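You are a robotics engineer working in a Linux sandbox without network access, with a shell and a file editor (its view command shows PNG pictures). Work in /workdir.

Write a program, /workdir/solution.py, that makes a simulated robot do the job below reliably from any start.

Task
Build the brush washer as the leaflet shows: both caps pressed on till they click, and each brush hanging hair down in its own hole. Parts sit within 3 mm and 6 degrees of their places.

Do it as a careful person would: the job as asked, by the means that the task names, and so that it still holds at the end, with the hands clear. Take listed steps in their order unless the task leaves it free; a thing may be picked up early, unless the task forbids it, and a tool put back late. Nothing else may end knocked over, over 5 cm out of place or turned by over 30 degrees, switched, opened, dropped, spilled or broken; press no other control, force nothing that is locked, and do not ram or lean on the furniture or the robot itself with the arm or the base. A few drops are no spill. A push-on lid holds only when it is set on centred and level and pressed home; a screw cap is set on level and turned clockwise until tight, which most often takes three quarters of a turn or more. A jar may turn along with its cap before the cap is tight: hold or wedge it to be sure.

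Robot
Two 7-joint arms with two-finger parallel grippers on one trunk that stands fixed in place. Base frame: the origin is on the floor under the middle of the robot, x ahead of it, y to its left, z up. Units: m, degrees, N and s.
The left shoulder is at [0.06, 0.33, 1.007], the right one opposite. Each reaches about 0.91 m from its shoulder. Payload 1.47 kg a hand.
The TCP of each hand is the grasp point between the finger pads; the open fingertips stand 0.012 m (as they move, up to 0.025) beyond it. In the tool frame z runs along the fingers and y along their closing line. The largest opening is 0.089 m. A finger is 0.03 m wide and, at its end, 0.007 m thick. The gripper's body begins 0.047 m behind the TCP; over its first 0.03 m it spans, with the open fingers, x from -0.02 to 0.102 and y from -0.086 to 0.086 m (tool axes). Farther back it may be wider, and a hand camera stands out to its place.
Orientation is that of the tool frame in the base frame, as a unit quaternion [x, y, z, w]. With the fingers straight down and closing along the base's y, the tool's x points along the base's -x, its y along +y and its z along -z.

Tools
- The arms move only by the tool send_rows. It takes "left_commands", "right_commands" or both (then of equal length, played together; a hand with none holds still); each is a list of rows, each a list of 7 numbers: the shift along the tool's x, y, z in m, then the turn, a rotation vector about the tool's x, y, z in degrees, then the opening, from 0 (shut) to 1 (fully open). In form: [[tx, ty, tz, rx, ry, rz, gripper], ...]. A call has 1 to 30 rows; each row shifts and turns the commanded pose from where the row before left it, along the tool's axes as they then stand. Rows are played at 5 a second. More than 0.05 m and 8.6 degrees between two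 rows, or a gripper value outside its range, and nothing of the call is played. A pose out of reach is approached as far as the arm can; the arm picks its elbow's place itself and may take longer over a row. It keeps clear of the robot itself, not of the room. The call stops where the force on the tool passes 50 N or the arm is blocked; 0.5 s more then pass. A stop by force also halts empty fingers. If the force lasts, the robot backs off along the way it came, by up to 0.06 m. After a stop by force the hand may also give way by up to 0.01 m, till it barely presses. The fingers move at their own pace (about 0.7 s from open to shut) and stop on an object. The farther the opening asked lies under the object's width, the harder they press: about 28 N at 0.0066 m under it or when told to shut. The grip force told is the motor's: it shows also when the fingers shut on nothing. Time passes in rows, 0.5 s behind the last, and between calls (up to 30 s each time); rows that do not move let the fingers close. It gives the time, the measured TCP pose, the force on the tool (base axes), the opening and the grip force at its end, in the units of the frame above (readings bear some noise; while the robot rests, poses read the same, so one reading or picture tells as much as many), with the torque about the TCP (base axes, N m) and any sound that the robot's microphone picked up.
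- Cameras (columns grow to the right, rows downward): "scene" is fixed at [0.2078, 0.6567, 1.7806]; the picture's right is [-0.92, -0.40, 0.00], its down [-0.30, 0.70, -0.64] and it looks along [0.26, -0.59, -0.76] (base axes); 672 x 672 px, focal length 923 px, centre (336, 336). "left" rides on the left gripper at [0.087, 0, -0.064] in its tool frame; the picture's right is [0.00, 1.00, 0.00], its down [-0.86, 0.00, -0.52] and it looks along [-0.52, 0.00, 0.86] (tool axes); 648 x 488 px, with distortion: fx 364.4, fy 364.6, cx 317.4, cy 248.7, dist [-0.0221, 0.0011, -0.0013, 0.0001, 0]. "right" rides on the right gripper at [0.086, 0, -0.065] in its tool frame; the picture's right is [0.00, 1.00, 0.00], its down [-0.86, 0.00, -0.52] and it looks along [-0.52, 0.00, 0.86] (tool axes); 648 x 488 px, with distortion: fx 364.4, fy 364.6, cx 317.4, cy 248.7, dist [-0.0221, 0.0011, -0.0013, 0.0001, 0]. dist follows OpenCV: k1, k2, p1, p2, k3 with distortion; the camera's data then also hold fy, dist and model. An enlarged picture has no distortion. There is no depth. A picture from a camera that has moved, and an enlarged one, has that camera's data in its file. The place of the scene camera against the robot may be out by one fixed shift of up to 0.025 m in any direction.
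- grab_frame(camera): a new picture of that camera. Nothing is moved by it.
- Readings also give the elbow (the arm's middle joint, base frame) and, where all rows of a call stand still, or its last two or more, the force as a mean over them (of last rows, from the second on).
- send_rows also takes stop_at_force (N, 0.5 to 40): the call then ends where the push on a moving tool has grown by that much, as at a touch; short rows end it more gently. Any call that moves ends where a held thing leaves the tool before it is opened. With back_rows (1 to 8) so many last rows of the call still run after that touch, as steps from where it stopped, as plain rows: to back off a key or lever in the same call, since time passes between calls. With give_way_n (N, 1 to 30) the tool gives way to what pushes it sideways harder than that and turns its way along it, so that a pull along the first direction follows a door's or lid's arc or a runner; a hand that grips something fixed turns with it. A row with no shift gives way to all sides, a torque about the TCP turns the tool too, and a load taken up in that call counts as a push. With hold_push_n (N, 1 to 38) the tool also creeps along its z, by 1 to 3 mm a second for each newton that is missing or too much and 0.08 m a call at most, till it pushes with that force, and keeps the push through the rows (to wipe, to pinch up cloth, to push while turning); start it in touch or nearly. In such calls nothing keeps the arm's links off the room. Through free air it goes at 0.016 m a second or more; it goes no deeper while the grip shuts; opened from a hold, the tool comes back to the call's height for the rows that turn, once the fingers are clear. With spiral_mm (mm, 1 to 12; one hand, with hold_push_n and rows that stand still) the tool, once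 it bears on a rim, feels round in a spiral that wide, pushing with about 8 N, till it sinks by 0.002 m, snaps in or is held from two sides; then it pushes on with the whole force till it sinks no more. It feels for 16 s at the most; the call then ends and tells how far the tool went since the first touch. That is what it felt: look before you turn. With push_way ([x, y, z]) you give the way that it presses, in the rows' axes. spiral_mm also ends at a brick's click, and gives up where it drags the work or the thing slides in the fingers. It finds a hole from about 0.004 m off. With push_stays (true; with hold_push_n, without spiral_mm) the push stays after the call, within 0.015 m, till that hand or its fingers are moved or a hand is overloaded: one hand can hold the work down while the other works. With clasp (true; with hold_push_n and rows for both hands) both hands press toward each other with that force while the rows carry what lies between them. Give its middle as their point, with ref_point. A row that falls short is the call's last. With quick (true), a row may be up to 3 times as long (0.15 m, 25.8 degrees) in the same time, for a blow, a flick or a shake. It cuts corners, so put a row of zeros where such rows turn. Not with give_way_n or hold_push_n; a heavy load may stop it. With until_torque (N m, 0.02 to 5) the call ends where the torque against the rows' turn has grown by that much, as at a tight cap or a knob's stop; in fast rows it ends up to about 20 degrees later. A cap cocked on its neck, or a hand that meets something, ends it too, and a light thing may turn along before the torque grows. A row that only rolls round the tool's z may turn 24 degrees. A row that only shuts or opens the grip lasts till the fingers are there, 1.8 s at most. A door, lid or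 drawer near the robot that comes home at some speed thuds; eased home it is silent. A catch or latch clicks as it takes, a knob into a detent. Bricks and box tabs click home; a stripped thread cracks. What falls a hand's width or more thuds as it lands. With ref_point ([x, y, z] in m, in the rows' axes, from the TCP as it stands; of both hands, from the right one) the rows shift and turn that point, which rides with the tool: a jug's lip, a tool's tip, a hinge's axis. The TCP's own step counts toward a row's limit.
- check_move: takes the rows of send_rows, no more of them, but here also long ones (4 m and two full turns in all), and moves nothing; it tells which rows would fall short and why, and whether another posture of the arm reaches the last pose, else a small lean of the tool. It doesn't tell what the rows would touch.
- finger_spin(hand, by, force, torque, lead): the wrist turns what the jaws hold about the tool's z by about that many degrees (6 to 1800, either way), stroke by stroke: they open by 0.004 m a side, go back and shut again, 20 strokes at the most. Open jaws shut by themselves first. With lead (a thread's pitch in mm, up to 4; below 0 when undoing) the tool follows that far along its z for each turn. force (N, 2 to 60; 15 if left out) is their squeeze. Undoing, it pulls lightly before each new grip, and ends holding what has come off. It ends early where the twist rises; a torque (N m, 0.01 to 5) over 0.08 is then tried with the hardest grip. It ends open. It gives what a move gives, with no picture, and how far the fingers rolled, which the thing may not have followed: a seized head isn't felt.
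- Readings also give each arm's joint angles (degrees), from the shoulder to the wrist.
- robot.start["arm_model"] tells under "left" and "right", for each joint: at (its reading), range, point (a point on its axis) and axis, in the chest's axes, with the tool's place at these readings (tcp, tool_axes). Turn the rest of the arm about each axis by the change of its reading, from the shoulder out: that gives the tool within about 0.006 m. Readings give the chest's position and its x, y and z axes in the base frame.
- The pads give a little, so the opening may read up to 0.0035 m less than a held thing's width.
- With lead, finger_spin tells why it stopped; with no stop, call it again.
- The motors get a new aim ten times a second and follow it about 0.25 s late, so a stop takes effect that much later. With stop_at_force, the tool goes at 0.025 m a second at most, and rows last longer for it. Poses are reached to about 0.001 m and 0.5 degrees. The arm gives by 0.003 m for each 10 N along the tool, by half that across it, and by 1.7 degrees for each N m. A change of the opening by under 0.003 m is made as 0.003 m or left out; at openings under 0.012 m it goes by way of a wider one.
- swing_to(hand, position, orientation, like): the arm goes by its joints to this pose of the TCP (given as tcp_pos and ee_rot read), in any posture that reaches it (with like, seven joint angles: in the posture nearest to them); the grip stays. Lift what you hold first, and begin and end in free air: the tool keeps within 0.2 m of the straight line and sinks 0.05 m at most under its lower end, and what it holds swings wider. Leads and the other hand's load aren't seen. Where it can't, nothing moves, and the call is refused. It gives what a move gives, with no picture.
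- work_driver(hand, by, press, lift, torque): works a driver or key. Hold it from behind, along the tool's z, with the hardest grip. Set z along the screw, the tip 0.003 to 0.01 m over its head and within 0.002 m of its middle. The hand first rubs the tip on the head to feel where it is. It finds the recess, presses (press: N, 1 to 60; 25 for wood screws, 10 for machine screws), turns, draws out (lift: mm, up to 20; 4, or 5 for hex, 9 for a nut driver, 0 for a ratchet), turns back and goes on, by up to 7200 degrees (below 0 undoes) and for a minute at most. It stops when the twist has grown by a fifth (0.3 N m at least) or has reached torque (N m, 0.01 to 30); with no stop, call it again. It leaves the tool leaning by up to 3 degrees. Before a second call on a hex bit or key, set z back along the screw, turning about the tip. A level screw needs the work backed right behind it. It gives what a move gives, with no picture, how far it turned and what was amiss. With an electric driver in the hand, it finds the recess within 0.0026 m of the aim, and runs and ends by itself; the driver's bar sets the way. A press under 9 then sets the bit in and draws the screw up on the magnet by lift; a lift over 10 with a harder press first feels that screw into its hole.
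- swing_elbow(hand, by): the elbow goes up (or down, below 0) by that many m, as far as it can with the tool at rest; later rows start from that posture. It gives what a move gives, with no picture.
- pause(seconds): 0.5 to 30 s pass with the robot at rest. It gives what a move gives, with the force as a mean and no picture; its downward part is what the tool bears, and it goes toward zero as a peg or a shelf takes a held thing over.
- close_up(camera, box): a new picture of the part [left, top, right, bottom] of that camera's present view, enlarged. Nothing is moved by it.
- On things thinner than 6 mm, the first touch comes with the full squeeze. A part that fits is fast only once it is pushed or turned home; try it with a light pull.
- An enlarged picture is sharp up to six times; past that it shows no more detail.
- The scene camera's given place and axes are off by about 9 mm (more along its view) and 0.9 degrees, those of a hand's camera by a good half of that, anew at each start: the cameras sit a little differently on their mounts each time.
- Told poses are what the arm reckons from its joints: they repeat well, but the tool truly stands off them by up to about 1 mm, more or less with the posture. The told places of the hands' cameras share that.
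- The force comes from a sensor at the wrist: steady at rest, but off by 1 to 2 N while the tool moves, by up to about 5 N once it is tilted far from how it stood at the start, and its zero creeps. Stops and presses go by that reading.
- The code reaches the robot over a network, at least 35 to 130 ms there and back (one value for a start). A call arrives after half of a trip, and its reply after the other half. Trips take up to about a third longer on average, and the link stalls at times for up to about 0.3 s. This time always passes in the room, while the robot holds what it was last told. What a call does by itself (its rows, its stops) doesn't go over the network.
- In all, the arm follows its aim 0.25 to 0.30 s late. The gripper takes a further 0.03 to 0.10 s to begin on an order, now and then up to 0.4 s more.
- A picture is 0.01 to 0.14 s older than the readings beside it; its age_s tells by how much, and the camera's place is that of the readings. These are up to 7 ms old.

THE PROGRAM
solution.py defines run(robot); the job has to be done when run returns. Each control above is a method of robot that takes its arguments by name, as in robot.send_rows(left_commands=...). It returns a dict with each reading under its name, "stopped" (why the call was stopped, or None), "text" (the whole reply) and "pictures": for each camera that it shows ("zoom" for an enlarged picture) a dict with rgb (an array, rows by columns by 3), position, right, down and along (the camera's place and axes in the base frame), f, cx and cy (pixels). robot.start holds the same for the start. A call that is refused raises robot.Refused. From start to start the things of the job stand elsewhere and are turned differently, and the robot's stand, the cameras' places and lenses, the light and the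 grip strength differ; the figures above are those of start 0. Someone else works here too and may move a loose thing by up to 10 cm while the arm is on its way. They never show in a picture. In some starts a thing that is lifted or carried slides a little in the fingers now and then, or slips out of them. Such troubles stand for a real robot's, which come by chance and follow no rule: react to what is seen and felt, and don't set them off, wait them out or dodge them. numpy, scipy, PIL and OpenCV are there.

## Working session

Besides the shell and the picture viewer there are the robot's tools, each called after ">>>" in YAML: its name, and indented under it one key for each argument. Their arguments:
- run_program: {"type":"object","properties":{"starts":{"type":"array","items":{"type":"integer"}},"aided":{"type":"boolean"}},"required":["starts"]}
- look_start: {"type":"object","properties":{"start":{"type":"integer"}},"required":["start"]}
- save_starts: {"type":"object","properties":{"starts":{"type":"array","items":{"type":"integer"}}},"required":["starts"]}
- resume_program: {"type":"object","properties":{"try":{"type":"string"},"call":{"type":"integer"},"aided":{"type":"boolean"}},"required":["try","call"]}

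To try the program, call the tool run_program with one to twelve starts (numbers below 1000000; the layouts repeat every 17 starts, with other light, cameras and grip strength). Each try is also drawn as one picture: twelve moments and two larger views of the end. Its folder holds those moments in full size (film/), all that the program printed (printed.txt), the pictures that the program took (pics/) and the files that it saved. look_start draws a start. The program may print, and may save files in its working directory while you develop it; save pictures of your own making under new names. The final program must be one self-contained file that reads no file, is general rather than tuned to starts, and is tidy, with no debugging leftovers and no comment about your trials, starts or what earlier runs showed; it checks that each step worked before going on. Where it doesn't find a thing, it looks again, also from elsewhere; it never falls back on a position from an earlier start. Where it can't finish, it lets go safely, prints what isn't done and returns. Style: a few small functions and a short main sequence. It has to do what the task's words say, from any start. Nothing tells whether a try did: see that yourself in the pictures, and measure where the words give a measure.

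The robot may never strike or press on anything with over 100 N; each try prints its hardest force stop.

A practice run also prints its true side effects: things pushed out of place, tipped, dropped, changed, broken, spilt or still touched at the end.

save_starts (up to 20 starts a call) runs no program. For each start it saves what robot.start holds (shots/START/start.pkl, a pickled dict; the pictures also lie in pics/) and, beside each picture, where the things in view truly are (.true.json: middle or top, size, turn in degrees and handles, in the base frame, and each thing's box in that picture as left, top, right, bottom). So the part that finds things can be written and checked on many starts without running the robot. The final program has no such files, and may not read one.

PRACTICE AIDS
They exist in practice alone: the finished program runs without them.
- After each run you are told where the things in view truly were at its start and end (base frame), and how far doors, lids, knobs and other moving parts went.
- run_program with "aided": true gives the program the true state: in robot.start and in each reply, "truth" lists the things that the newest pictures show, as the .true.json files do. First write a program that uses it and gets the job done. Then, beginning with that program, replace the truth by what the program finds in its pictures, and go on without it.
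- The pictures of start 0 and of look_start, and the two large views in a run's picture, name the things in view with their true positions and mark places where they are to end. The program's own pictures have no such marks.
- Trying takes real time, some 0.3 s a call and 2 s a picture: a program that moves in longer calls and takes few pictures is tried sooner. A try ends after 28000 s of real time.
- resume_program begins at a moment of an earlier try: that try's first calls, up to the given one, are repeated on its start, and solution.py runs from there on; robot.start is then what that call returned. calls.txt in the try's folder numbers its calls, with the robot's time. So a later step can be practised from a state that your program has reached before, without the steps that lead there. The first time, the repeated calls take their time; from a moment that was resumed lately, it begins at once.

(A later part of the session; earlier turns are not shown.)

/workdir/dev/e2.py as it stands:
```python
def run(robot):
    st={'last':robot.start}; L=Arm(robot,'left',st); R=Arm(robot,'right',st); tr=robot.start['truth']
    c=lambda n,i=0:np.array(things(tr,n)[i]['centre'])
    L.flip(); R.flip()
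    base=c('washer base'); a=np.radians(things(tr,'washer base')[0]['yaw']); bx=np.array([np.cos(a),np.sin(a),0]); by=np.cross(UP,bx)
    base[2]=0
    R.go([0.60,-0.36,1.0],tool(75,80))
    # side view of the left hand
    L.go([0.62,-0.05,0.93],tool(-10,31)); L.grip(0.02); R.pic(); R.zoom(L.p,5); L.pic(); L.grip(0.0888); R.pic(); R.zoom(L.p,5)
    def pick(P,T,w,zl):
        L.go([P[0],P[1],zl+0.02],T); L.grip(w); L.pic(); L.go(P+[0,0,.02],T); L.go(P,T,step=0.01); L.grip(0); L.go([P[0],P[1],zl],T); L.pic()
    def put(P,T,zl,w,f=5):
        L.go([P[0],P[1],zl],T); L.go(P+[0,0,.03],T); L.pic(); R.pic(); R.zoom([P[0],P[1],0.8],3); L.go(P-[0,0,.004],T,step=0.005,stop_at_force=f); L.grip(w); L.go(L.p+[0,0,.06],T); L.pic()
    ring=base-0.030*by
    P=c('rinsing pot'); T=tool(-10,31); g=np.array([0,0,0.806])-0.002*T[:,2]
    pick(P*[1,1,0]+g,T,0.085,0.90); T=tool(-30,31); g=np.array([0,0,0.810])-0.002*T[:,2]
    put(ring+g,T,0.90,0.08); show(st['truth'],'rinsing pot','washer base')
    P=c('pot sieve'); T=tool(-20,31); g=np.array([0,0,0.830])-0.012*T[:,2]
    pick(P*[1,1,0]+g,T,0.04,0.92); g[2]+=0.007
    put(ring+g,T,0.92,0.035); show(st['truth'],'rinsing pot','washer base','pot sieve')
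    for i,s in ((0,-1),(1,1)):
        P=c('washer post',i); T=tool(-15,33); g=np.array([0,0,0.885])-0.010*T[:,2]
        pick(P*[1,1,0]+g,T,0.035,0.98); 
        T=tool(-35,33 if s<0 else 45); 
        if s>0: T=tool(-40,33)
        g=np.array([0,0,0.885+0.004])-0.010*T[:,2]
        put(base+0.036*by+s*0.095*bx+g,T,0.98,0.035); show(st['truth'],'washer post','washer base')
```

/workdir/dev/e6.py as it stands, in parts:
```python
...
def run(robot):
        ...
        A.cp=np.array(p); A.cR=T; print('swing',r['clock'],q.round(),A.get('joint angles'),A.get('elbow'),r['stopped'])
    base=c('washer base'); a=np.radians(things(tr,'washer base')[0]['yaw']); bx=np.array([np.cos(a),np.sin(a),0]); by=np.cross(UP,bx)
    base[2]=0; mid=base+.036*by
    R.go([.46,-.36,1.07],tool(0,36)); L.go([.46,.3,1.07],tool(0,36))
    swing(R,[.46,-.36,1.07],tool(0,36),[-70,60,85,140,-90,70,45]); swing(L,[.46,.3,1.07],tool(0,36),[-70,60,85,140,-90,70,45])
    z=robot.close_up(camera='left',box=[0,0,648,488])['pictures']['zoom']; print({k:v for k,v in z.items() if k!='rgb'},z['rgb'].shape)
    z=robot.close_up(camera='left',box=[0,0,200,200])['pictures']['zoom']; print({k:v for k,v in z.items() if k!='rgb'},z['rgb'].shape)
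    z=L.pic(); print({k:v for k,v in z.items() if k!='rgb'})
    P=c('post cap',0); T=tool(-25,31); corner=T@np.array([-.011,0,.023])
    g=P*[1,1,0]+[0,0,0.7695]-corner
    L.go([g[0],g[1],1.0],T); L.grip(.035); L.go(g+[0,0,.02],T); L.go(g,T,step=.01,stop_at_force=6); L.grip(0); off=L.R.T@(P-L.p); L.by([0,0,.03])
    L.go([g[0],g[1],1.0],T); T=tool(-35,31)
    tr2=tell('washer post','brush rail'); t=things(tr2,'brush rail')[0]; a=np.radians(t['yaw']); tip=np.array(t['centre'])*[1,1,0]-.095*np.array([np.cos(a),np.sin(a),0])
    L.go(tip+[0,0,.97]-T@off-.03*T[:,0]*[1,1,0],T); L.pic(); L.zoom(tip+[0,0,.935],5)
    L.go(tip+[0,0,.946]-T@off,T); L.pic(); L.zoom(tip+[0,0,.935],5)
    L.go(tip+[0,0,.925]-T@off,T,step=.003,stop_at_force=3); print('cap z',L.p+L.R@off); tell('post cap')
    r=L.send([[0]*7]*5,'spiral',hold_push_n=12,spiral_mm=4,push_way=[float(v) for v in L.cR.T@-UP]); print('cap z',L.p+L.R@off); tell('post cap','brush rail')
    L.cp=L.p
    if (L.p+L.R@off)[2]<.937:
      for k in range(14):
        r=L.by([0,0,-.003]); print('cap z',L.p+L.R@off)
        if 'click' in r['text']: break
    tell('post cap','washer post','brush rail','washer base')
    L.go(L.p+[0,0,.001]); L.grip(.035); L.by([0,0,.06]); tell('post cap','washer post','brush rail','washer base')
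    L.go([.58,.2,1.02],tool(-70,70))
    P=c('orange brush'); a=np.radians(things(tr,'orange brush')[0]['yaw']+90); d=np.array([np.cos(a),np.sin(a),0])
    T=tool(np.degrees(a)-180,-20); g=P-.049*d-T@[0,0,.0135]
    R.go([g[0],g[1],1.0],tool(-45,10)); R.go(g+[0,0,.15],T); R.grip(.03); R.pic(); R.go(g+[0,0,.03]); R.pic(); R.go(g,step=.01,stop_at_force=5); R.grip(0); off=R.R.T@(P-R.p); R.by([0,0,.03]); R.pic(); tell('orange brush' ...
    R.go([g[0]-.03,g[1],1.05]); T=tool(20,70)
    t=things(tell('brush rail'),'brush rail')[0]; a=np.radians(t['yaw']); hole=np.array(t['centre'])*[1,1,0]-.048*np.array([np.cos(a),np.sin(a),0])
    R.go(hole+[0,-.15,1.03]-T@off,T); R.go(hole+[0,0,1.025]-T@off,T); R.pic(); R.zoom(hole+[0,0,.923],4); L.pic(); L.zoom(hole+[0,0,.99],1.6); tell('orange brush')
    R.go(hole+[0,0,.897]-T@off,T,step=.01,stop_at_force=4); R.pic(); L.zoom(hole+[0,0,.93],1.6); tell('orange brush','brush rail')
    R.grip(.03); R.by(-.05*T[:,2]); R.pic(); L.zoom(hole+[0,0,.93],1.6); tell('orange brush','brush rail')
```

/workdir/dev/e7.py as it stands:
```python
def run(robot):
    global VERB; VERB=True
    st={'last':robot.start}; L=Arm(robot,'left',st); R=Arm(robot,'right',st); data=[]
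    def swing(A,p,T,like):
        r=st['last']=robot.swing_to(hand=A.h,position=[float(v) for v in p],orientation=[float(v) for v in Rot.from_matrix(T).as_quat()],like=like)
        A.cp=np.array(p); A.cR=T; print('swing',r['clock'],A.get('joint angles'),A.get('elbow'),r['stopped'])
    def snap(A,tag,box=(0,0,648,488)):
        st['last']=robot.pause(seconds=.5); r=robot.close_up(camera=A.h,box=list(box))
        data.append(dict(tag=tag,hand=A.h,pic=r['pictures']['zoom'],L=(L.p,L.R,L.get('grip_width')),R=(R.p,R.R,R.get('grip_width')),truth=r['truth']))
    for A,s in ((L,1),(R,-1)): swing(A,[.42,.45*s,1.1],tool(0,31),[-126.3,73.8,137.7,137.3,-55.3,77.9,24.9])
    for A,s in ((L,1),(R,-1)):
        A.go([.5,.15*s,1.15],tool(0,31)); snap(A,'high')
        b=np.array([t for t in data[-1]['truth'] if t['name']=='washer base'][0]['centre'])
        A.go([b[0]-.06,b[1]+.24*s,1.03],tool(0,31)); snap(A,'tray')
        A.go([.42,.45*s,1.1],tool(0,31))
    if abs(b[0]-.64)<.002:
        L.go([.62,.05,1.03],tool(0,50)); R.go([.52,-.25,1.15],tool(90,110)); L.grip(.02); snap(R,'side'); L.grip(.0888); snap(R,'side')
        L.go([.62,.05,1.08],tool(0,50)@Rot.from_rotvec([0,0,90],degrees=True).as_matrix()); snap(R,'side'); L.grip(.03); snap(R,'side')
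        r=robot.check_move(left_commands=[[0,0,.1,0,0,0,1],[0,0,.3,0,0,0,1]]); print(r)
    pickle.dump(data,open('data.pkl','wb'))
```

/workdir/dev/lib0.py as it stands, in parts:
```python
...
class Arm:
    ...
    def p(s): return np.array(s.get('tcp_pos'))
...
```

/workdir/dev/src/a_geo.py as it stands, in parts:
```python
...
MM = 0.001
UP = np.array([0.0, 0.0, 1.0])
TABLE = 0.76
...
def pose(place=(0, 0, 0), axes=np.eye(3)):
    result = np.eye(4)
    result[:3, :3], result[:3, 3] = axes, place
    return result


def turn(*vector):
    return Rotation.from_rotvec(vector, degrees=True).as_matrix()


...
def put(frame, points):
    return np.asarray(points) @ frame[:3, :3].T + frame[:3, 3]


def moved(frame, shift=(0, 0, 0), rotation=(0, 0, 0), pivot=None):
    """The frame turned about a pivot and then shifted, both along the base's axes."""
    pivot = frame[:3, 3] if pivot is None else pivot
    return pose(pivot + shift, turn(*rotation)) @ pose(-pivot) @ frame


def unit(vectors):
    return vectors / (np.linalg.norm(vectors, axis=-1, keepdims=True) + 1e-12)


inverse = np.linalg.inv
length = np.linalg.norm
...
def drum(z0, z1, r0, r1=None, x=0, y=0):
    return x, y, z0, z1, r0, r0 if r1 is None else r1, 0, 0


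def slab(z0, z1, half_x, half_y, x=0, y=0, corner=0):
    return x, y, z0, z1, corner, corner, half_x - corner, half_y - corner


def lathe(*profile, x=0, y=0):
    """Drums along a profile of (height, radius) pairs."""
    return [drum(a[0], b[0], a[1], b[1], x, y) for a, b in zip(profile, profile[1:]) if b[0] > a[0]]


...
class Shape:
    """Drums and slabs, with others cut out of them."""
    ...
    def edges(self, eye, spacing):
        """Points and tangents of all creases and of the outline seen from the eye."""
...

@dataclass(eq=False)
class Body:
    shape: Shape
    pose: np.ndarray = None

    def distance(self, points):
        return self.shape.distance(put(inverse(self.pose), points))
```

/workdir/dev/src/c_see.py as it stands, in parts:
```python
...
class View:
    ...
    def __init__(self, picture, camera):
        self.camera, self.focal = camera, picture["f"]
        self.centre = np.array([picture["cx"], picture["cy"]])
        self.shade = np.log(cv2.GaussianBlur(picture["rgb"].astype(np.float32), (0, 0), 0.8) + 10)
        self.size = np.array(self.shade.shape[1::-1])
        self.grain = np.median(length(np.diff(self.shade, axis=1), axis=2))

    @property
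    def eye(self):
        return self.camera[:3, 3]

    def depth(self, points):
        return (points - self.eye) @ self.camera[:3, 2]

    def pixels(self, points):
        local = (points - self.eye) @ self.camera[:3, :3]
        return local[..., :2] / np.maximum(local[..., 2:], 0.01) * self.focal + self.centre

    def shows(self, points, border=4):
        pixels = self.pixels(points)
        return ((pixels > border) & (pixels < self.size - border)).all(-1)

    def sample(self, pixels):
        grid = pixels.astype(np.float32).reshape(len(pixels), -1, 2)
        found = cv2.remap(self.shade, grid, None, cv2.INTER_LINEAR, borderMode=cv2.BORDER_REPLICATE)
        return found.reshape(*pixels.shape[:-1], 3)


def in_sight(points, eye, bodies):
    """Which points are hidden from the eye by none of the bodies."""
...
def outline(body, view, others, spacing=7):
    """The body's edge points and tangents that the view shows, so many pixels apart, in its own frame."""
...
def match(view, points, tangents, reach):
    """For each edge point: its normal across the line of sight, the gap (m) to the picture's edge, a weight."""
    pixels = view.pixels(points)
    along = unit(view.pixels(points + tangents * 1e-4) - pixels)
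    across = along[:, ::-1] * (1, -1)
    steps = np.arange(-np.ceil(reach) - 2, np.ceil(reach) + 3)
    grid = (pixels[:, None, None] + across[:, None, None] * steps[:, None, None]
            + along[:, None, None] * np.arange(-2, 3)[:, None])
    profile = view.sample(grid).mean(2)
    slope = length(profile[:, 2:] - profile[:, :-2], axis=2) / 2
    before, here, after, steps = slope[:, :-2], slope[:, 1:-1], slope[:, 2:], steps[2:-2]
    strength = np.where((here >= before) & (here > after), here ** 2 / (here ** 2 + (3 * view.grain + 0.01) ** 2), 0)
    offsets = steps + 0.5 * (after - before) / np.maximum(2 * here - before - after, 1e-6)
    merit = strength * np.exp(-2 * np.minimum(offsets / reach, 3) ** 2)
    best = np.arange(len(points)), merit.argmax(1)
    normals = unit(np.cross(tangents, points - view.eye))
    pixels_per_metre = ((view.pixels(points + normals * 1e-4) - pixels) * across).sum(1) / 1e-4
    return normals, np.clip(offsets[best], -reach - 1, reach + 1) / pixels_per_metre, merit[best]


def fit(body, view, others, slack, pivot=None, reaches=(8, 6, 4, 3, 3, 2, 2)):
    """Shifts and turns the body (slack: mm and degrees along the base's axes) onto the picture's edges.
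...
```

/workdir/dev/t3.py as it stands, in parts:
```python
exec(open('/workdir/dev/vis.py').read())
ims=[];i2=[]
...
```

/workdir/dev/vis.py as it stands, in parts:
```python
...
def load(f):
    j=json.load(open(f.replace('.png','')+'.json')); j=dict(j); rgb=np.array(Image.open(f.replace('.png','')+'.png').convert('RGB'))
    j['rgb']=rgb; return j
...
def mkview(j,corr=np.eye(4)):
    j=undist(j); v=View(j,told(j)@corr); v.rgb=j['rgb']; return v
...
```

View /workdir/out/a.png

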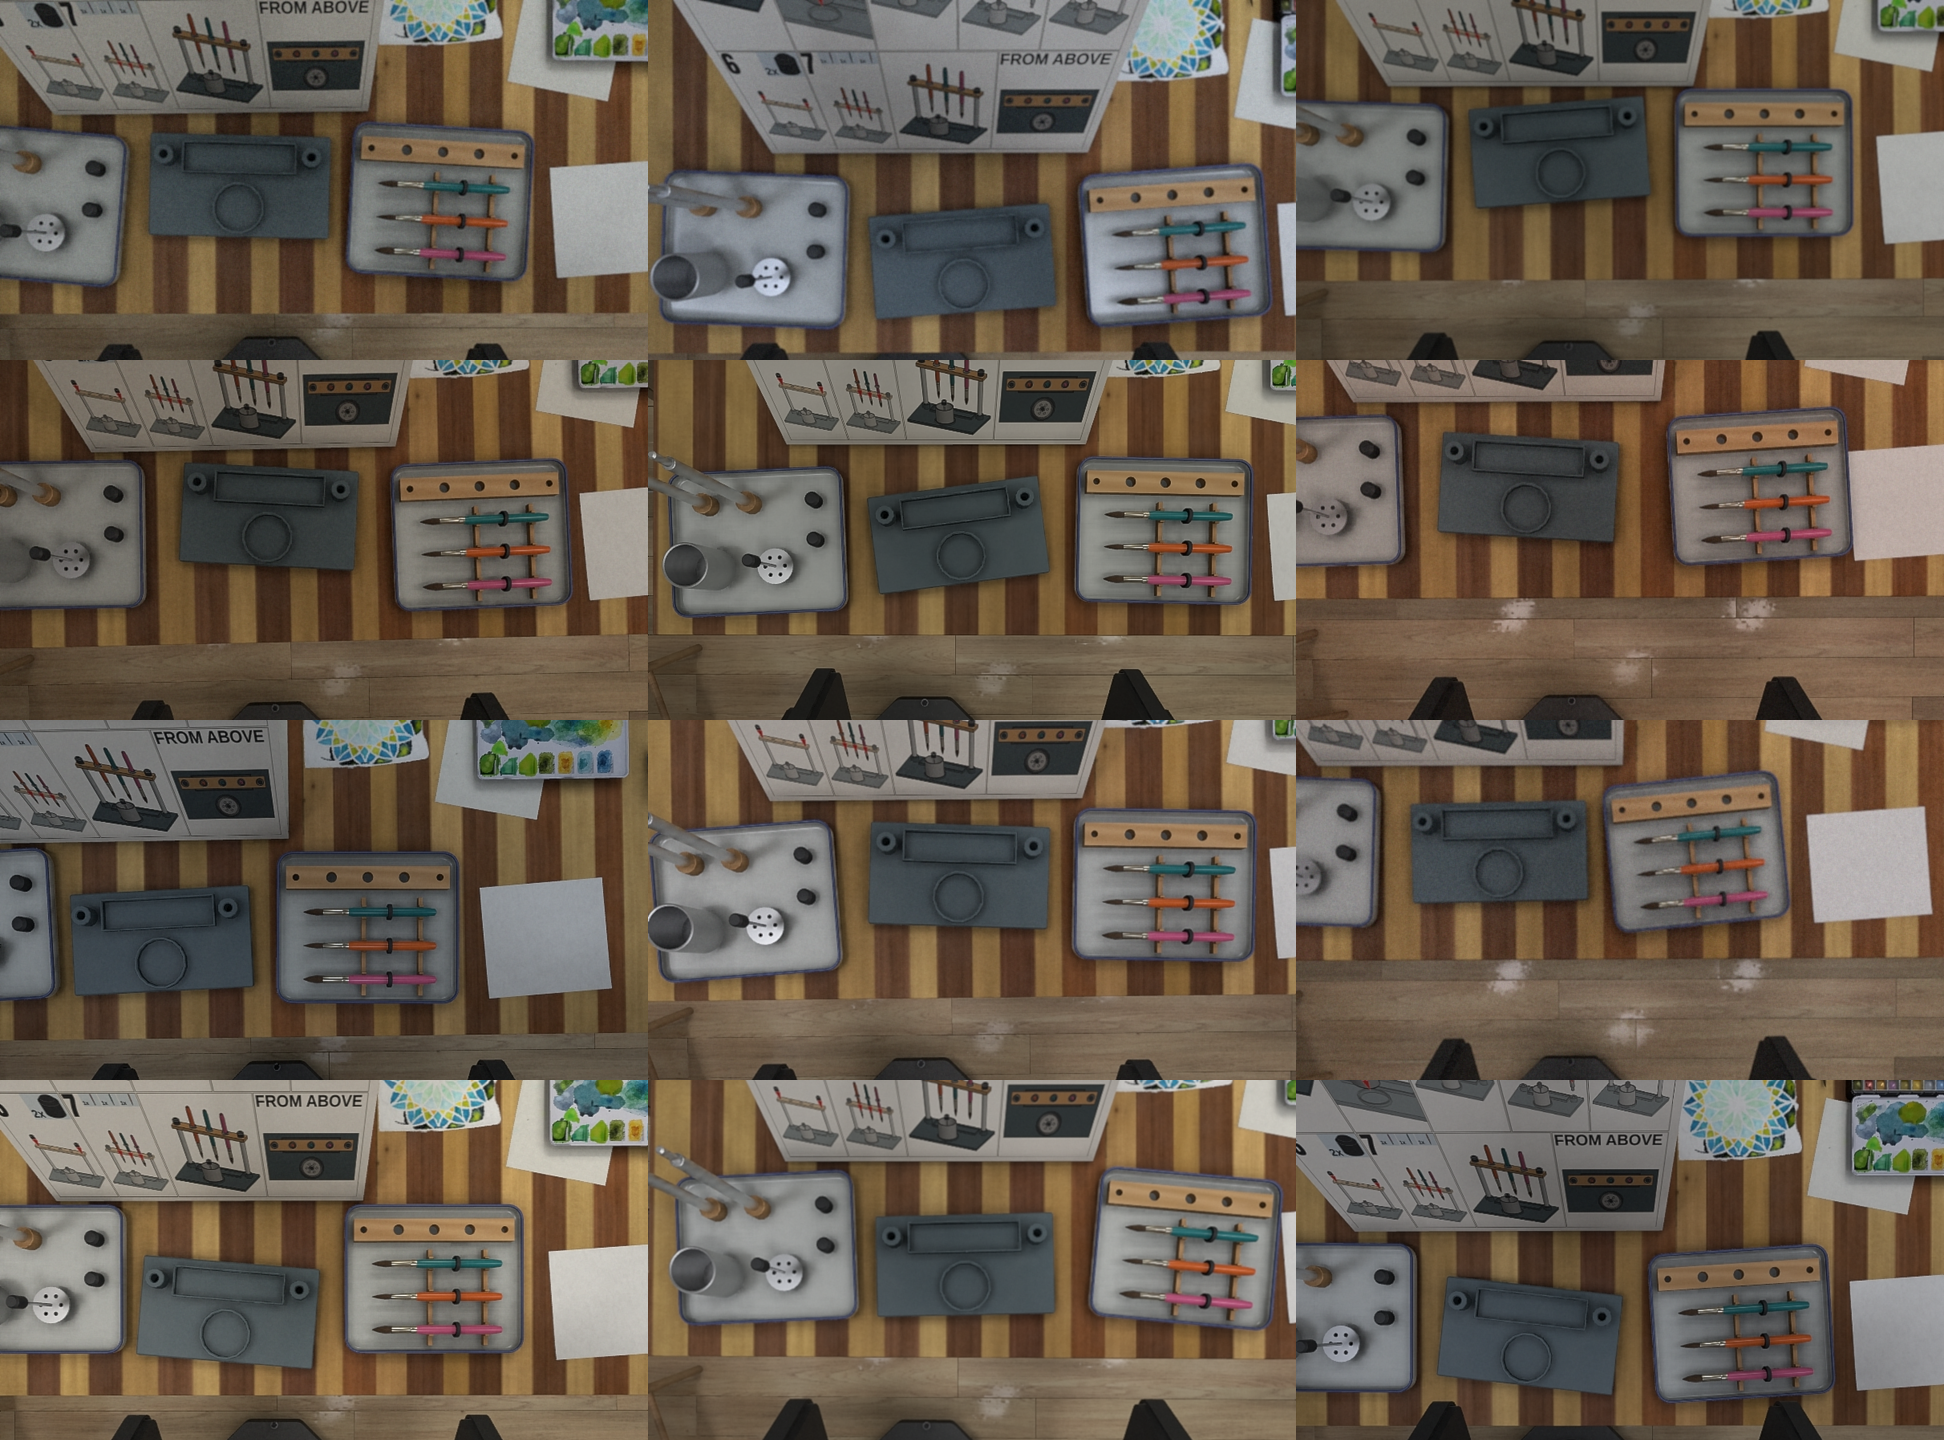

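View /workdir/out/b.png

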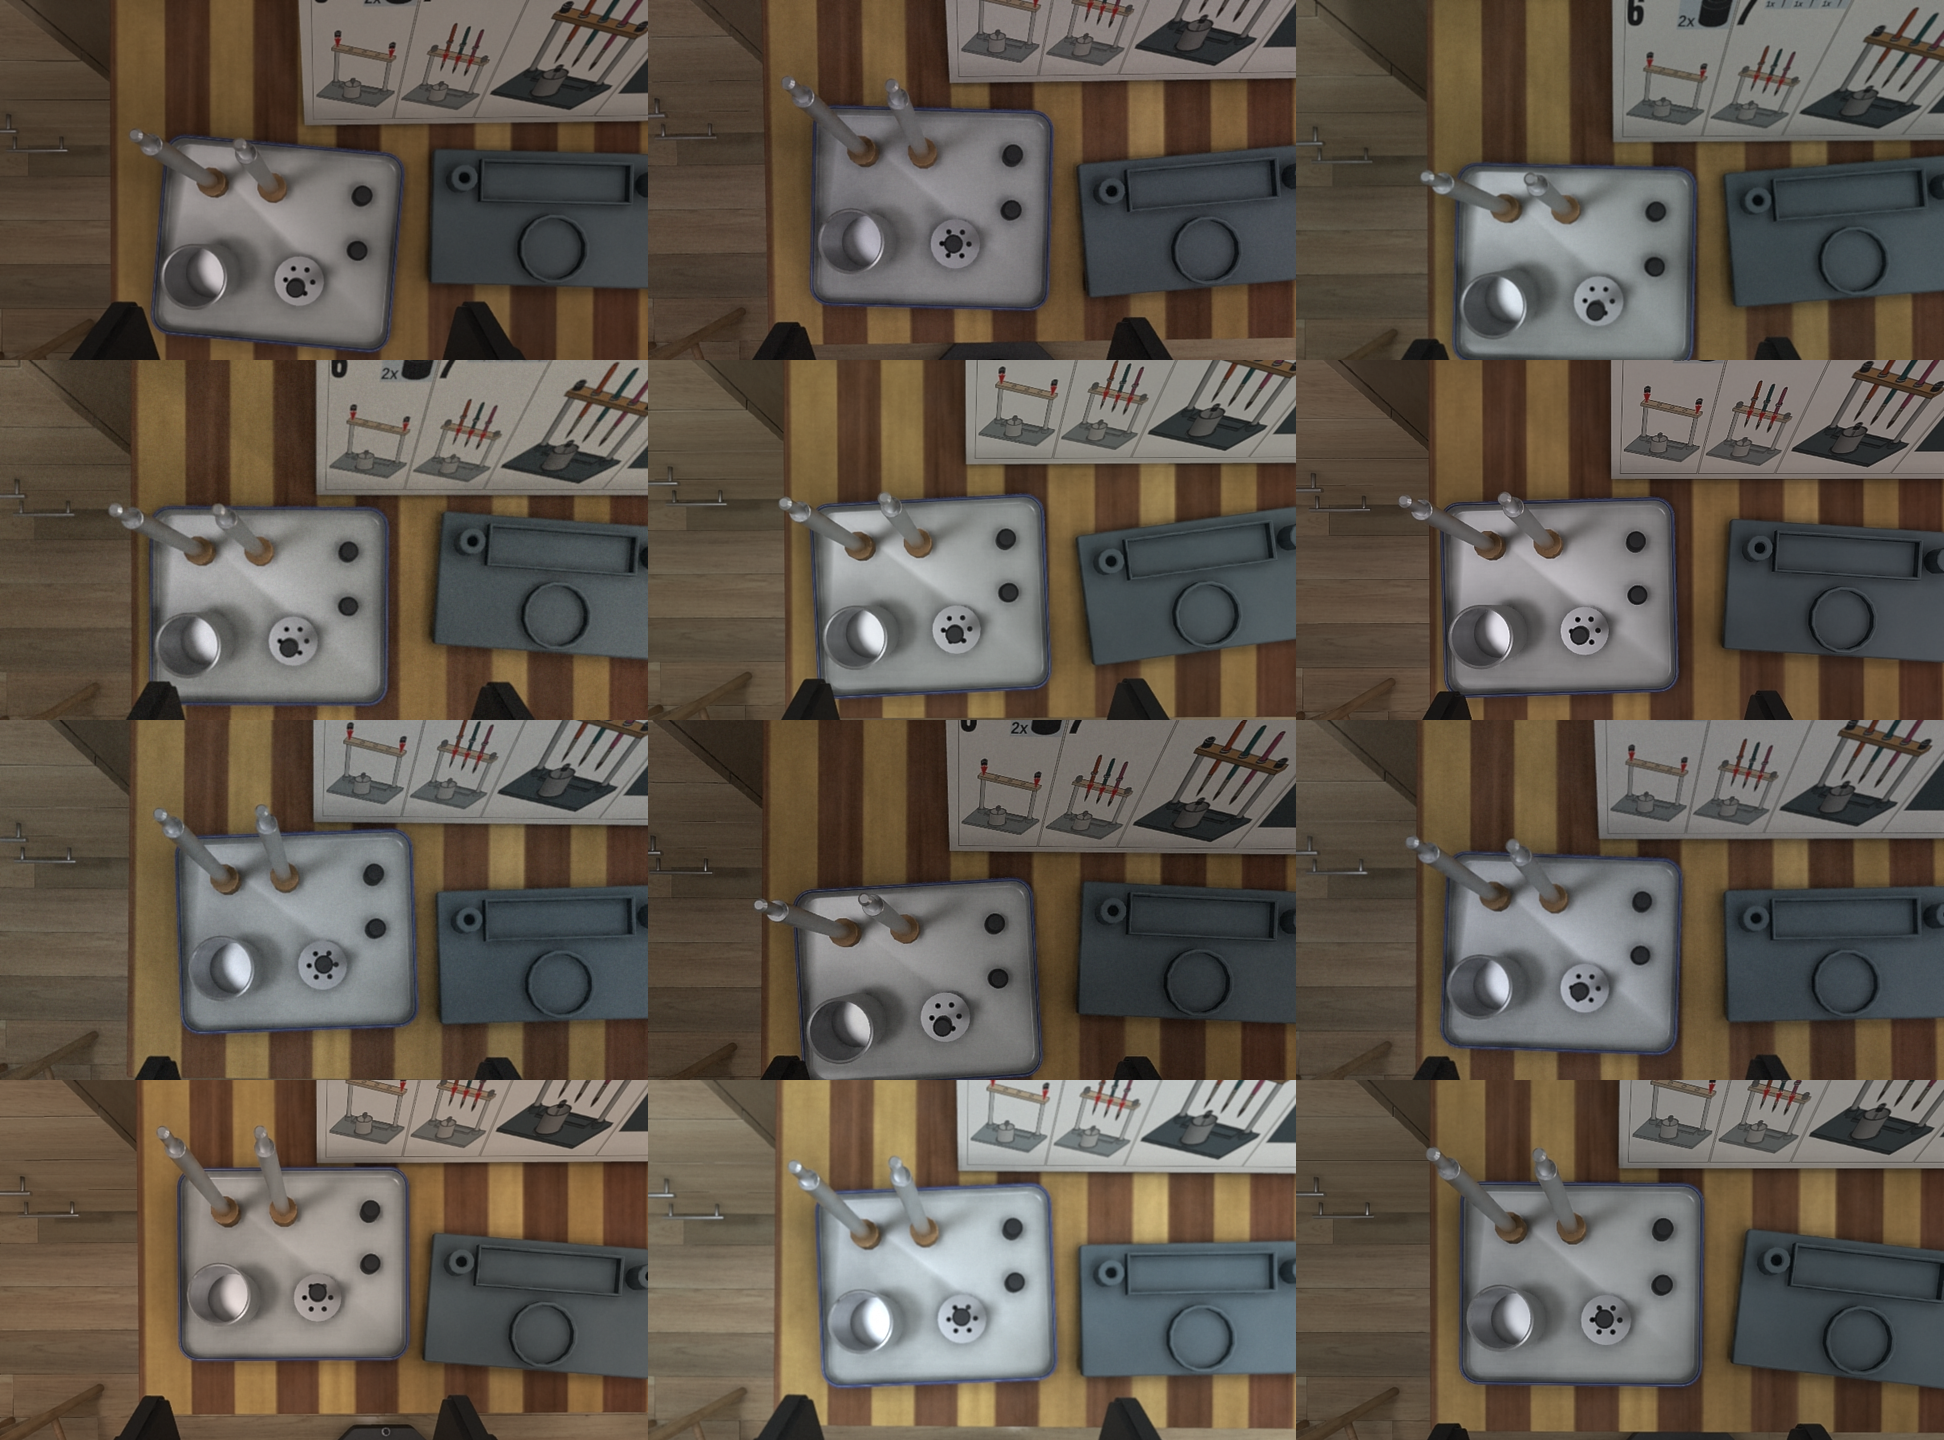

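```bash
cd /workdir
cat >> dev/vis.py <<'E'
def tpose(t):
    """true pose of a part from a truth entry (upright parts, lying brushes)"""
    c=np.array(t['centre']); h=t['size'][2]/2
    R=turn(0,0,t['yaw'])
    if t['tilt']>45: R=R@turn(t['tilt'],0,0)
    return pose(c-R[:,2]*h,R)
def alldata():
    for s in (0,1,2,3,5,6,7,8,9,10,12,13):
        yield s,pickle.load(open(f'/workdir/runs/012_start{s}/data.pkl','rb'))[:4]
E
cat > dev/t4.py <<'E'
exec(open('/workdir/dev/vis.py').read())
PT={'washer base':[(0,-30,12),(70,-30,12),(-70,-30,12),(0,36,12)],'rinsing pot':[(0,0,30)],'pot sieve':[(0,0,68)],'washer post':[(0,0,120),(0,0,80)],'brush rail':[(24,0,10),(-24,0,10),(72,0,10),(-72,0,10)],'orange brush':[(0,0,95),(0,0,135)],'teal brush':[(0,0,95),(0,0,135)],'pink brush':[(0,0,95),(0,0,135)],'post cap':[(0,0,10)],'washer part tray':[(0,30,4),(60,0,4)]}
SH={'washer base':BASE,'rinsing pot':POT,'pot sieve':SIEVE,'washer post':POST,'brush rail':RAIL,'orange brush':BRUSH,'teal brush':BRUSH,'pink brush':BRUSH,'post cap':CAP}
S={}
for s,D in alldata():
    for d in D:
        v=mkview(d['pic']); tr=d['truth']
        # camera correction from the base
        b=Body(BASE,tpose([t for t in tr if t['name']=='washer base'][0])); p0=b.pose.copy()
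        q=fit(b,v,[],(10,10,3,.5,.5,2),reaches=(12,10,8,6,4,3,2)); sh=b.pose[:3,3]-p0[:3,3]
        S.setdefault('median',[]).append(np.median(v.shade[:300].reshape(-1,3),0))
        for t in tr:
            if t['name'] in PT:
                P=moved(tpose(t),sh)
                if t['name'] in SH:
                    o=Body(SH[t['name']],P); fit(o,v,[],(3,3,1,.2,.2,1),reaches=(4,3,2)); P=o.pose
                pts=put(P,np.array(PT[t['name']])*MM)
                if v.shows(pts,15).all(): S.setdefault(t['name'],[]).append(np.median(v.sample(v.pixels(pts)),0))
for k,a in S.items():
    a=np.array(a); l=a.mean(1); c=a-l[:,None]
    print(f'{k:18}',len(a),'rgb',(np.exp(np.median(a,0))-10).round(),'lum',l.std().round(2),(l.min()-np.median(l)).round(2),(l.max()-np.median(l)).round(2),'chroma',np.median(c,0).round(2),'max dev',length(c-np.median(c,0),axis=1).max().round(2),np.percentile(length(c-np.median(c,0),axis=1),90).round(2))
E
python3 dev/t4.py
```

```text
median             48 rgb [100.  87.  71.] lum 0.11 -0.23 0.3 chroma [ 0.14  0.02 -0.15] max dev 0.12 0.09
washer base        38 rgb [65. 73. 79.] lum 0.13 -0.25 0.36 chroma [-0.08  0.02  0.07] max dev 0.08 0.05
rinsing pot        28 rgb [154. 152. 159.] lum 0.35 -1.03 0.39 chroma [-0.01 -0.01  0.02] max dev 0.07 0.05
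pot sieve          30 rgb [48. 48. 50.] lum 0.13 -0.39 0.31 chroma [-0.01 -0.01  0.02] max dev 0.08 0.06
washer post        52 rgb [102. 100. 101.] lum 0.13 -0.25 0.37 chroma [ 0.01  0.   -0.01] max dev 0.07 0.06
post cap           72 rgb [42. 42. 43.] lum 0.12 -0.25 0.37 chroma [-0.02 -0.    0.02] max dev 0.09 0.07
washer part tray   26 rgb [148. 154. 151.] lum 0.12 -0.27 0.29 chroma [-0.  0.  0.] max dev 0.07 0.05
brush rail         24 rgb [142. 112.  78.] lum 0.11 -0.19 0.2 chroma [ 0.25  0.03 -0.28] max dev 0.08 0.07
orange brush       25 rgb [148.  73.  40.] lum 0.1 -0.17 0.25 chroma [ 0.6  -0.04 -0.56] max dev 0.63 0.12
teal brush         25 rgb [40. 85. 86.] lum 0.15 -0.36 0.26 chroma [-0.43  0.21  0.23] max dev 0.52 0.11
pink brush         25 rgb [145.  72.  98.] lum 0.1 -0.23 0.23 chroma [ 0.34 -0.32 -0.02] max dev 0.34 0.08
```

```bash
cd /workdir; python3 - <<'E'
import re
s=open('dev/src/a_geo.py').read()
s=s[:s.index('@dataclass(eq=False)\nclass Body')]
s+='''@dataclass(eq=False)
class Body:
    shape: Shape
    pose: np.ndarray = None

    def distance(self, points):
        return self.shape.distance(put(inverse(self.pose), points))
'''
open('dev/src/a_geo.py','w').write(s)
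E
cat > dev/src/b_parts.py <<'E'


# ---------------------------------------------------------------- the parts (mm; origin at the foot, z up)

def both(make, apart=95):
    return [block for side in (-1, 1) for block in make(apart * side)]


BASE = Shape([slab(4.4, 10.4, 119.9, 67.9, corner=3), drum(12, 17.5, 33.7, y=-30), slab(12, 18, 74.8, 20.9, y=36),
              *both(lambda x: [drum(12, 27.3, 12.35, x=x, y=36)])],
             [drum(12, 17.5, 30.3, y=-30), slab(12, 18, 72.1, 18.2, y=36),
              *both(lambda x: [drum(12, 27.3, 5.2, x=x, y=36)])])
TRAY = Shape([slab(0, 16, 120, 100, corner=14)], [slab(4, 16, 115, 95, corner=10)])
POT = Shape(lathe((0, 27.5), (1.5, 29), (56, 29)), lathe((4, 26), (55, 26), (56, 27.5)))
SIEVE = Shape([drum(10, 12, 24.3), drum(12, 59, 2), *lathe((59, 7.9), (72, 7.9), (74, 6))],
              [drum(10, 12, 2.8, x=13.5 * np.cos(a), y=13.5 * np.sin(a)) for a in np.arange(6) * np.pi / 3])
POST = Shape(lathe((0, 3.5), (1.5, 5), (14, 5), (14, 7), (138.5, 7), (139, 6.6), (139, 4), (157.5, 4), (159, 2.5)))
RAIL = Shape([slab(0, 10, 108, 15)],
             [drum(0, 10, 7.12, x=x) for x in (-48, 0, 48)] + both(lambda x: [drum(0, 10, 4.63, x=x)]))
CAP = Shape(lathe((0, 10), (13, 10), (16, 7)), lathe((0, 5.25), (1, 4.25), (13, 4.25)))
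BRUSH = Shape(lathe((0, 0.4), (10, 3.2), (19, 4.4), (26, 3.9), (26, 4.2), (59, 5), (59, 5.3), (66, 5.9), (110, 5.9),
                    (110, 10.3), (115, 10.3), (115, 5.9), (160, 5.9), (172, 4.3), (174, 0.5)))


def hand_shape(opening):
    """Fingers and gripper body in the tool's frame."""
    half = opening / MM / 2
    tip = np.sqrt(55 ** 2 - (half - 9) ** 2) - 30
    finger = ((-45, 0, 15, 0, 7), (-50, -10, 10, 7, 13), (-58, -40, 12, 2, 20), (-85, -55, 8, 10, 42))
    return Shape([slab(tip + z0, tip + z1, half_x, (y1 - y0) / 2, y=side * (half + (y0 + y1) / 2))
                  for z0, z1, half_x, y0, y1 in finger for side in (-1, 1)]
                 + [slab(-75, -43, 24, 52), slab(-145, -75, 38, 52), slab(-117, -76, 11, 16, x=-46),
                    drum(-185, -145, 50), drum(-290, -185, 70)])


CAMERA = Shape([slab(-92, -55, 18, 16, x=88), slab(-125, -80, 20, 6, x=55)])


def rest(height=0, lean=0, yaws=(0,)):
    """A way to lie on a floor, and the yaws at which that looks different."""
    return pose(height * MM * UP, turn(0, lean, 0)), yaws


ALL_ROUND = range(0, 360, 4)


@dataclass(eq=False)
class Part(Body):
    name: str = ""
    colour: tuple = ()
    painted: tuple = ()
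    rests: tuple = ()

    @property
    def spots(self):
        return put(self.pose, np.array(self.painted) * MM)


def make_parts():
    P = {}
    P['base'] = Part(BASE, None, "base", (65, 73, 79), [(0, 0, 12), *product((-100, 100), (-50, 10), (12,))], [rest(yaws=ALL_ROUND)])
    P['tray'] = Part(TRAY, None, "tray", (148, 152, 151), [(0, 0, 4), *product((-95, 0, 95), (-75, 0, 75), (4,))], [rest(yaws=range(0, 180, 3))])
    P['pot'] = Part(POT, None, "pot", (110, 110, 112), [(0, 0, 30), *product((-20, 20), (-20, 20), (54,))], [rest()])
    P['sieve'] = Part(SIEVE, None, "sieve", (48, 48, 50), [(0, 0, 68)], [rest(yaws=range(0, 60, 15))])
    P['post'] = Part(POST, None, "post", (105, 105, 105), [(0, 0, 120), (0, 0, 80), (0, 0, 40)], [rest(2)])
    P['cap'] = Part(CAP, None, "cap", (42, 42, 43), [(0, 0, 10), *product((-5, 5), (-5, 5), (10,))], [rest()])
    P['rail'] = Part(RAIL, None, "rail", (142, 112, 78), [(x, 0, 10) for x in (24, -24, 72, -72)], [rest(yaws=range(0, 180, 3))])
    for n, c in (('orange', (148, 73, 40)), ('teal', (40, 85, 86)), ('pink', (145, 72, 98))):
        P[n] = Part(BRUSH, None, n, c, [(0, 0, z) for z in (100, 75, 130, 160)], [rest(14, 90, ALL_ROUND)])
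    return P
E
python3 - <<'E'
s=open('/workdir/dev/src/c_see.py').read()
s=s.replace('''        self.grain = np.median(length(np.diff(self.shade, axis=1), axis=2))
''','''        self.faint = 3 * np.median(length(np.diff(self.shade, axis=1), axis=2)) + 0.01
        down, right = np.gradient(self.shade, axis=(0, 1))
        grain = ((right + 1j * down) ** 2).sum(2)
        grain /= abs(grain) + self.faint ** 2
        self.grain = cv2.GaussianBlur(np.dstack([grain.real, grain.imag]), (0, 0), 1.2) @ np.complex64([1, 1j])
''').replace("(3 * view.grain + 0.01) ** 2","self_faint").replace("self_faint","view.faint ** 2")
s=s.replace('''    def sample(self, pixels):''','''    def read(self, layer, points):
        """A layer's values where the points appear, zero outside the picture."""
        pixels = np.clip(self.pixels(points) + 1.5, 0, self.size + 1).astype(np.int32)
        return cv2.copyMakeBorder(layer, 1, 1, 1, 1, cv2.BORDER_CONSTANT)[pixels[..., 1], pixels[..., 0]]

    def likeness(self, colour):
        """How well each pixel matches the colour, whatever the light."""
        excess = self.shade - np.log(np.float32(colour) + 10)
        light = excess.mean(2)
        return np.exp(-(light / 0.7) ** 4 - (length(excess - light[..., None], axis=2) / 0.22) ** 4)

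    def sample(self, pixels):''')
s=s.replace("cv2.GaussianBlur(np.dstack([grain.real, grain.imag]), (0, 0), 1.2) @ np.complex64([1, 1j])","cv2.GaussianBlur(np.dstack([grain.real, grain.imag]), (0, 0), 1.2)")
s+='''

def scan(part, view, edges, rotations, shifts, pivot):
    """Tries the part turned and shifted in every given way. Returns each shift's best score and rotation."""
    paint, scores = view.likeness(part.colour), np.zeros((len(rotations), len(shifts)))
    for score, rotation in zip(scores, rotations):
        turned = replace(part, pose=moved(part.pose, rotation=rotation, pivot=pivot))
        colour = view.read(paint, turned.spots + shifts[:, None]).mean(1)
        likely = colour > 0.5
        points, ahead = put(turned.pose, edges[0]), put(turned.pose, edges[0] + edges[1] * 1e-4)
        u, v = unit(view.pixels(ahead) - view.pixels(points)).T
        grain = view.read(view.grain, points + shifts[likely, None])
        score[likely] = colour[likely] * np.einsum("nmk,km->n", grain, [v * v - u * u, -2 * u * v]) / max(len(u), 1)
    return scores.max(0), np.array(rotations)[scores.argmax(0)]


def grid(view, point, reach, pitch, axes=np.eye(3)):
    """Shifts in the plane of the first two axes, so many pixels apart."""
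    step = pitch * view.depth(point) / view.focal
    steps = np.arange(-(reach // step), reach // step + 1) * step
    return np.stack(np.meshgrid(steps, steps), -1).reshape(-1, 2) @ axes[:, :2].T


def quality(part, view, others, share):
    paint = view.read(view.likeness(part.colour), part.spots) * in_sight(part.spots, view.eye, others)
    return share * np.sqrt(paint.mean())


def locate(part, view, others, reach=12 * MM):
    """Finds a resting part near where it was. Returns the part at its new pose and how well it fits."""
    pivot, shifts = part.spots[0], grid(view, part.spots[0], reach, 2.5)
    scores, rotations = scan(part, view, outline(part, view, others), [(0, 0, yaw) for yaw in (0, -3, 3)], shifts, pivot)
    part = replace(part, pose=moved(part.pose, shifts[scores.argmax()], rotations[scores.argmax()], pivot))
    share = fit(part, view, others, (5, 5, 1, 0.5, 0.5, 5), pivot, reaches=(4, 3, 3, 2, 2))
    return part, quality(part, view, others, share)


def search(part, view, others):
    """Looks for a resting part in the whole view. Returns the best find and how well it fits."""
    finds = [(part, 0)]
    for frame, yaws in part.rests:
        trial = replace(part, pose=frame)
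        trial.pose = moved(frame, (*(view.eye - trial.spots[0])[:2], TABLE + 4 * MM))
        pivot, shifts = trial.spots[0], grid(view, trial.spots[0], 0.45, 2)
        shifts = shifts[view.read(view.likeness(part.colour), pivot + shifts) > 0.5]
        scores, rotations = scan(trial, view, outline(trial, view, []), [(0, 0, yaw) for yaw in yaws], shifts, pivot)
        for _ in range(5 if len(shifts) else 0):
            best = scores.argmax()
            guess = replace(part, pose=moved(trial.pose, shifts[best], rotations[best], pivot))
            if part.name in ('base', 'tray'): guess.pose = moved(guess.pose, -4 * MM * UP)
            finds.append(locate(guess, view, others, 5 * MM))
            scores[length(shifts - shifts[best], axis=1) < 0.015] = 0
    return sorted(finds, key=lambda find: -find[1])
'''
open('/workdir/dev/src/c_see.py','w').write(s)
E
cat > dev/t5.py <<'E'
exec(open('/workdir/dev/vis.py').read())
NM={'base':'washer base','pot':'rinsing pot','sieve':'pot sieve','post':'washer post','cap':'post cap','rail':'brush rail','orange':'orange brush','teal':'teal brush','pink':'pink brush','tray':'tray'}
names=sys.argv[1].split(','); which=[int(k) for k in sys.argv[2].split(',')]
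P=make_parts()
for n in names:
  for s,D in alldata():
    for k in which:
        d=D[k]; v=mkview(d['pic']); hp=d['L' if d['hand']=='left' else 'R']; H=Body(hand_shape(hp[2]),pose(hp[0],hp[1]))
        t0=time.time(); F=search(P[n],v,[H]); dt=time.time()-t0
        tp=[tpose(t) for t in d['truth'] if t['name'].endswith(NM[n])]
        print(n,s,k,f'{dt:.1f}s',' '.join(f"{q:.2f}({min([length(p.pose[:3,3]-t[:3,3]) for t in tp]+[9])*1e3:.0f})" for p,q in F if q>0))
E
timeout 550 python3 dev/t5.py base,rail,orange 2 & timeout 550 python3 dev/t5.py pot,sieve,post,cap 1 > out/l2.txt; wait; cat out/l2.txt
```

```text
base 0 2 20.4s 0.56(7) 0.37(5) 0.36(19) 0.31(252) 0.28(265)
base 1 2 27.4s 0.40(5) 0.28(267) 0.26(293) 0.26(308) 0.24(56)
base 2 2 16.0s 0.62(7) 0.45(15) 0.43(8) 0.32(282) 0.24(59)
base 3 2 5.7s 0.62(10) 0.42(11) 0.28(269) 0.27(297) 0.26(62)
base 5 2 8.9s 0.50(7) 0.46(1) 0.30(301) 0.26(272) 0.26(53)
base 6 2 4.1s 0.66(4) 0.43(14) 0.42(9) 0.32(47) 0.23(52)
base 7 2 18.4s 0.66(8) 0.39(17) 0.39(10) 0.32(276) 0.31(275)
base 8 2 9.4s 0.69(5) 0.50(5) 0.49(15) 0.30(70) 0.24(51)
base 9 2 7.8s 0.49(3) 0.37(9) 0.34(15) 0.28(265) 0.22(55)
base 10 2 6.0s 0.52(6) 0.41(13) 0.28(58) 0.27(4) 0.24(58)
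base 12 2 8.1s 0.71(6) 0.53(15) 0.44(6) 0.34(43) 0.25(57)
base 13 2 23.7s 0.65(5) 0.37(291) 0.33(279) 0.32(293) 0.30(47)
rail 0 2 6.4s 0.73(5) 0.53(18) 0.44(28) 0.43(12) 0.43(45)
rail 1 2 3.4s 0.58(5) 0.43(11) 0.30(427) 0.29(425) 0.28(422)
rail 2 2 6.7s 0.80(9) 0.60(24) 0.58(9) 0.57(42) 0.26(168)
rail 3 2 6.9s 0.82(10) 0.62(22) 0.59(5) 0.57(39) 0.33(20)
rail 5 2 7.5s 0.84(3) 0.64(15) 0.58(45) 0.42(598) 0.35(425)
rail 6 2 8.9s 0.82(5) 0.61(14) 0.61(16) 0.52(29) 0.32(523)
rail 7 2 2.4s 0.74(3) 0.60(17) 0.36(157) 0.32(178) 0.29(180)
rail 8 2 9.5s 0.84(5) 0.63(12) 0.63(19) 0.54(34) 0.44(421)
rail 9 2 10.5s 0.76(4) 0.59(15) 0.56(8) 0.55(44) 0.32(405)
rail 10 2 7.2s 0.86(6) 0.64(8) 0.62(20) 0.58(45) 0.28(164)
rail 12 2 9.2s 0.83(7) 0.64(22) 0.62(9) 0.36(435) 0.23(708)
rail 13 2 3.0s 0.80(7) 0.59(18) 0.48(53) 0.29(168) 0.27(415)
orange 0 2 0.6s 0.69(5) 0.47(227) 0.37(13) 0.36(40) 0.26(260)
orange 1 2 0.5s 0.54(5) 0.45(233) 0.30(254) 0.27(13) 0.20(32)
orange 2 2 0.6s 0.73(9) 0.57(219) 0.39(252) 0.35(28) 0.34(41)
orange 3 2 0.6s 0.73(8) 0.57(221) 0.36(236) 0.34(41) 0.28(81)
orange 5 2 0.6s 0.79(4) 0.58(221) 0.36(35) 0.31(242) 0.29(52)
orange 6 2 0.7s 0.72(4) 0.56(228) 0.28(159) 0.27(101) 0.25(121)
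orange 7 2 0.6s 0.76(5) 0.60(224) 0.40(237) 0.39(263) 0.37(29)
orange 8 2 0.5s 0.75(3) 0.60(227) 0.37(248) 0.36(30) 0.36(20)
orange 9 2 0.5s 0.69(5) 0.54(221) 0.35(254) 0.32(27) 0.29(396)
orange 10 2 0.5s 0.81(6) 0.59(222) 0.40(39) 0.37(27) 0.35(254)
orange 12 2 0.5s 0.73(7) 0.56(237) 0.48(270) 0.41(257) 0.36(22)
orange 13 2 0.6s 0.79(5) 0.55(228) 0.40(32) 0.34(266) 0.30(19)
pot 0 1 1.1s 0.65(12) 0.38(84) 0.22(177) 0.21(20) 0.21(30)
pot 1 1 0.9s 0.55(4) 0.25(88) 0.24(311) 0.18(175) 0.17(14)
pot 2 1 0.9s 0.64(7) 0.26(90) 0.25(14) 0.20(172) 0.18(28)
pot 3 1 1.0s 0.57(3) 0.32(93) 0.28(323) 0.19(183) 0.14(36)
pot 5 1 0.8s 0.55(6) 0.39(318) 0.31(96) 0.24(26) 0.17(149)
pot 6 1 0.9s 0.65(5) 0.32(321) 0.26(18) 0.26(89) 0.19(30)
pot 7 1 0.9s 0.52(5) 0.32(303) 0.26(18) 0.20(173) 0.19(29)
pot 8 1 0.9s 0.65(7) 0.23(14) 0.20(89) 0.20(175) 0.15(28)
pot 9 1 0.9s 0.62(8) 0.31(321) 0.30(87) 0.22(15) 0.19(29)
pot 10 1 0.9s 0.47(2) 0.32(88) 0.28(281) 0.19(21) 0.15(138)
pot 12 1 0.7s 0.49(2) 0.32(296) 0.27(92) 0.18(22) 0.17(174)
pot 13 1 1.0s 0.57(5) 0.37(96) 0.27(318) 0.21(33) 0.21(24)
sieve 0 1 1.0s 0.76(11) 0.29(197) 0.19(101) 0.17(93) 0.12(255)
sieve 1 1 0.9s 0.72(5) 0.29(160) 0.28(155) 0.23(55) 0.19(90)
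sieve 2 1 1.1s 0.76(5) 0.28(183) 0.27(100) 0.24(96) 0.21(92)
sieve 3 1 0.9s 0.71(3) 0.28(94) 0.28(199) 0.26(209) 0.19(98)
sieve 5 1 1.1s 0.74(4) 0.35(169) 0.22(165) 0.21(61) 0.20(93)
sieve 6 1 0.9s 0.76(5) 0.31(190) 0.27(182) 0.18(88) 0.12(258)
sieve 7 1 1.0s 0.71(5) 0.31(152) 0.25(91) 0.25(146) 0.19(54)
sieve 8 1 1.1s 0.78(6) 0.26(191) 0.26(182) 0.20(92) 0.15(254)
sieve 9 1 1.1s 0.72(8) 0.29(170) 0.28(176) 0.19(85) 0.12(261)
sieve 10 1 0.8s 0.64(5) 0.32(138) 0.27(135) 0.18(47) 0.18(225)
sieve 12 1 1.0s 0.68(2) 0.26(154) 0.22(187) 0.20(87) 0.19(53)
sieve 13 1 0.8s 0.73(6) 0.34(175) 0.34(183) 0.23(60) 0.09(259)
post 0 1 0.9s 0.75(13) 0.61(12) 0.45(69) 0.18(100) 0.15(66)
post 1 1 1.0s 0.64(5) 0.51(4) 0.29(253) 0.23(79) 0.21(92)
post 2 1 1.0s 0.70(9) 0.68(7) 0.40(78) 0.30(119) 0.28(150)
post 3 1 0.9s 0.63(3) 0.61(4) 0.38(125) 0.31(161) 0.12(72)
post 5 1 0.9s 0.71(5) 0.56(5) 0.37(96) 0.25(83) 0.25(79)
post 6 1 0.9s 0.68(6) 0.60(5) 0.44(101) 0.28(83) 0.24(83)
post 7 1 0.9s 0.69(5) 0.56(6) 0.34(82) 0.28(103) 0.16(99)
post 8 1 0.8s 0.74(7) 0.62(80) 0.26(79) 0.23(77) 0.21(26)
post 9 1 0.8s 0.73(9) 0.63(9) 0.44(103) 0.25(87) 0.25(117)
post 10 1 0.8s 0.57(5) 0.55(8) 0.44(102) 0.30(102) 0.25(79)
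post 12 1 0.7s 0.75(2) 0.58(1) 0.37(105) 0.30(100) 0.24(83)
post 13 1 0.8s 0.73(2) 0.60(5) 0.50(103) 0.25(89) 0.24(98)
cap 0 1 0.5s 0.89(11) 0.82(13) 0.68(73) 0.51(97) 0.49(214)
cap 1 1 0.4s 0.84(6) 0.74(68) 0.74(6) 0.48(96) 0.44(210)
cap 2 1 0.5s 0.85(5) 0.84(5) 0.70(79) 0.49(195) 0.38(197)
cap 3 1 0.5s 0.83(4) 0.80(4) 0.56(70) 0.42(123) 0.41(195)
cap 5 1 0.4s 0.82(4) 0.75(3) 0.66(67) 0.50(107) 0.44(284)
cap 6 1 0.5s 0.84(5) 0.80(6) 0.67(76) 0.48(226) 0.45(118)
cap 7 1 0.5s 0.77(6) 0.70(7) 0.64(64) 0.46(204) 0.41(214)
cap 8 1 0.4s 0.87(6) 0.86(6) 0.73(80) 0.46(133) 0.44(110)
cap 9 1 0.5s 0.82(8) 0.77(9) 0.67(79) 0.38(221) 0.26(114)
cap 10 1 0.4s 0.65(6) 0.61(64) 0.59(255) 0.58(7) 0.49(80)
cap 12 1 0.4s 0.74(356) 0.71(2) 0.65(1) 0.55(430) 0.24(353)
cap 13 1 0.4s 0.87(7) 0.77(7) 0.60(63) 0.50(119) 0.49(232)
```

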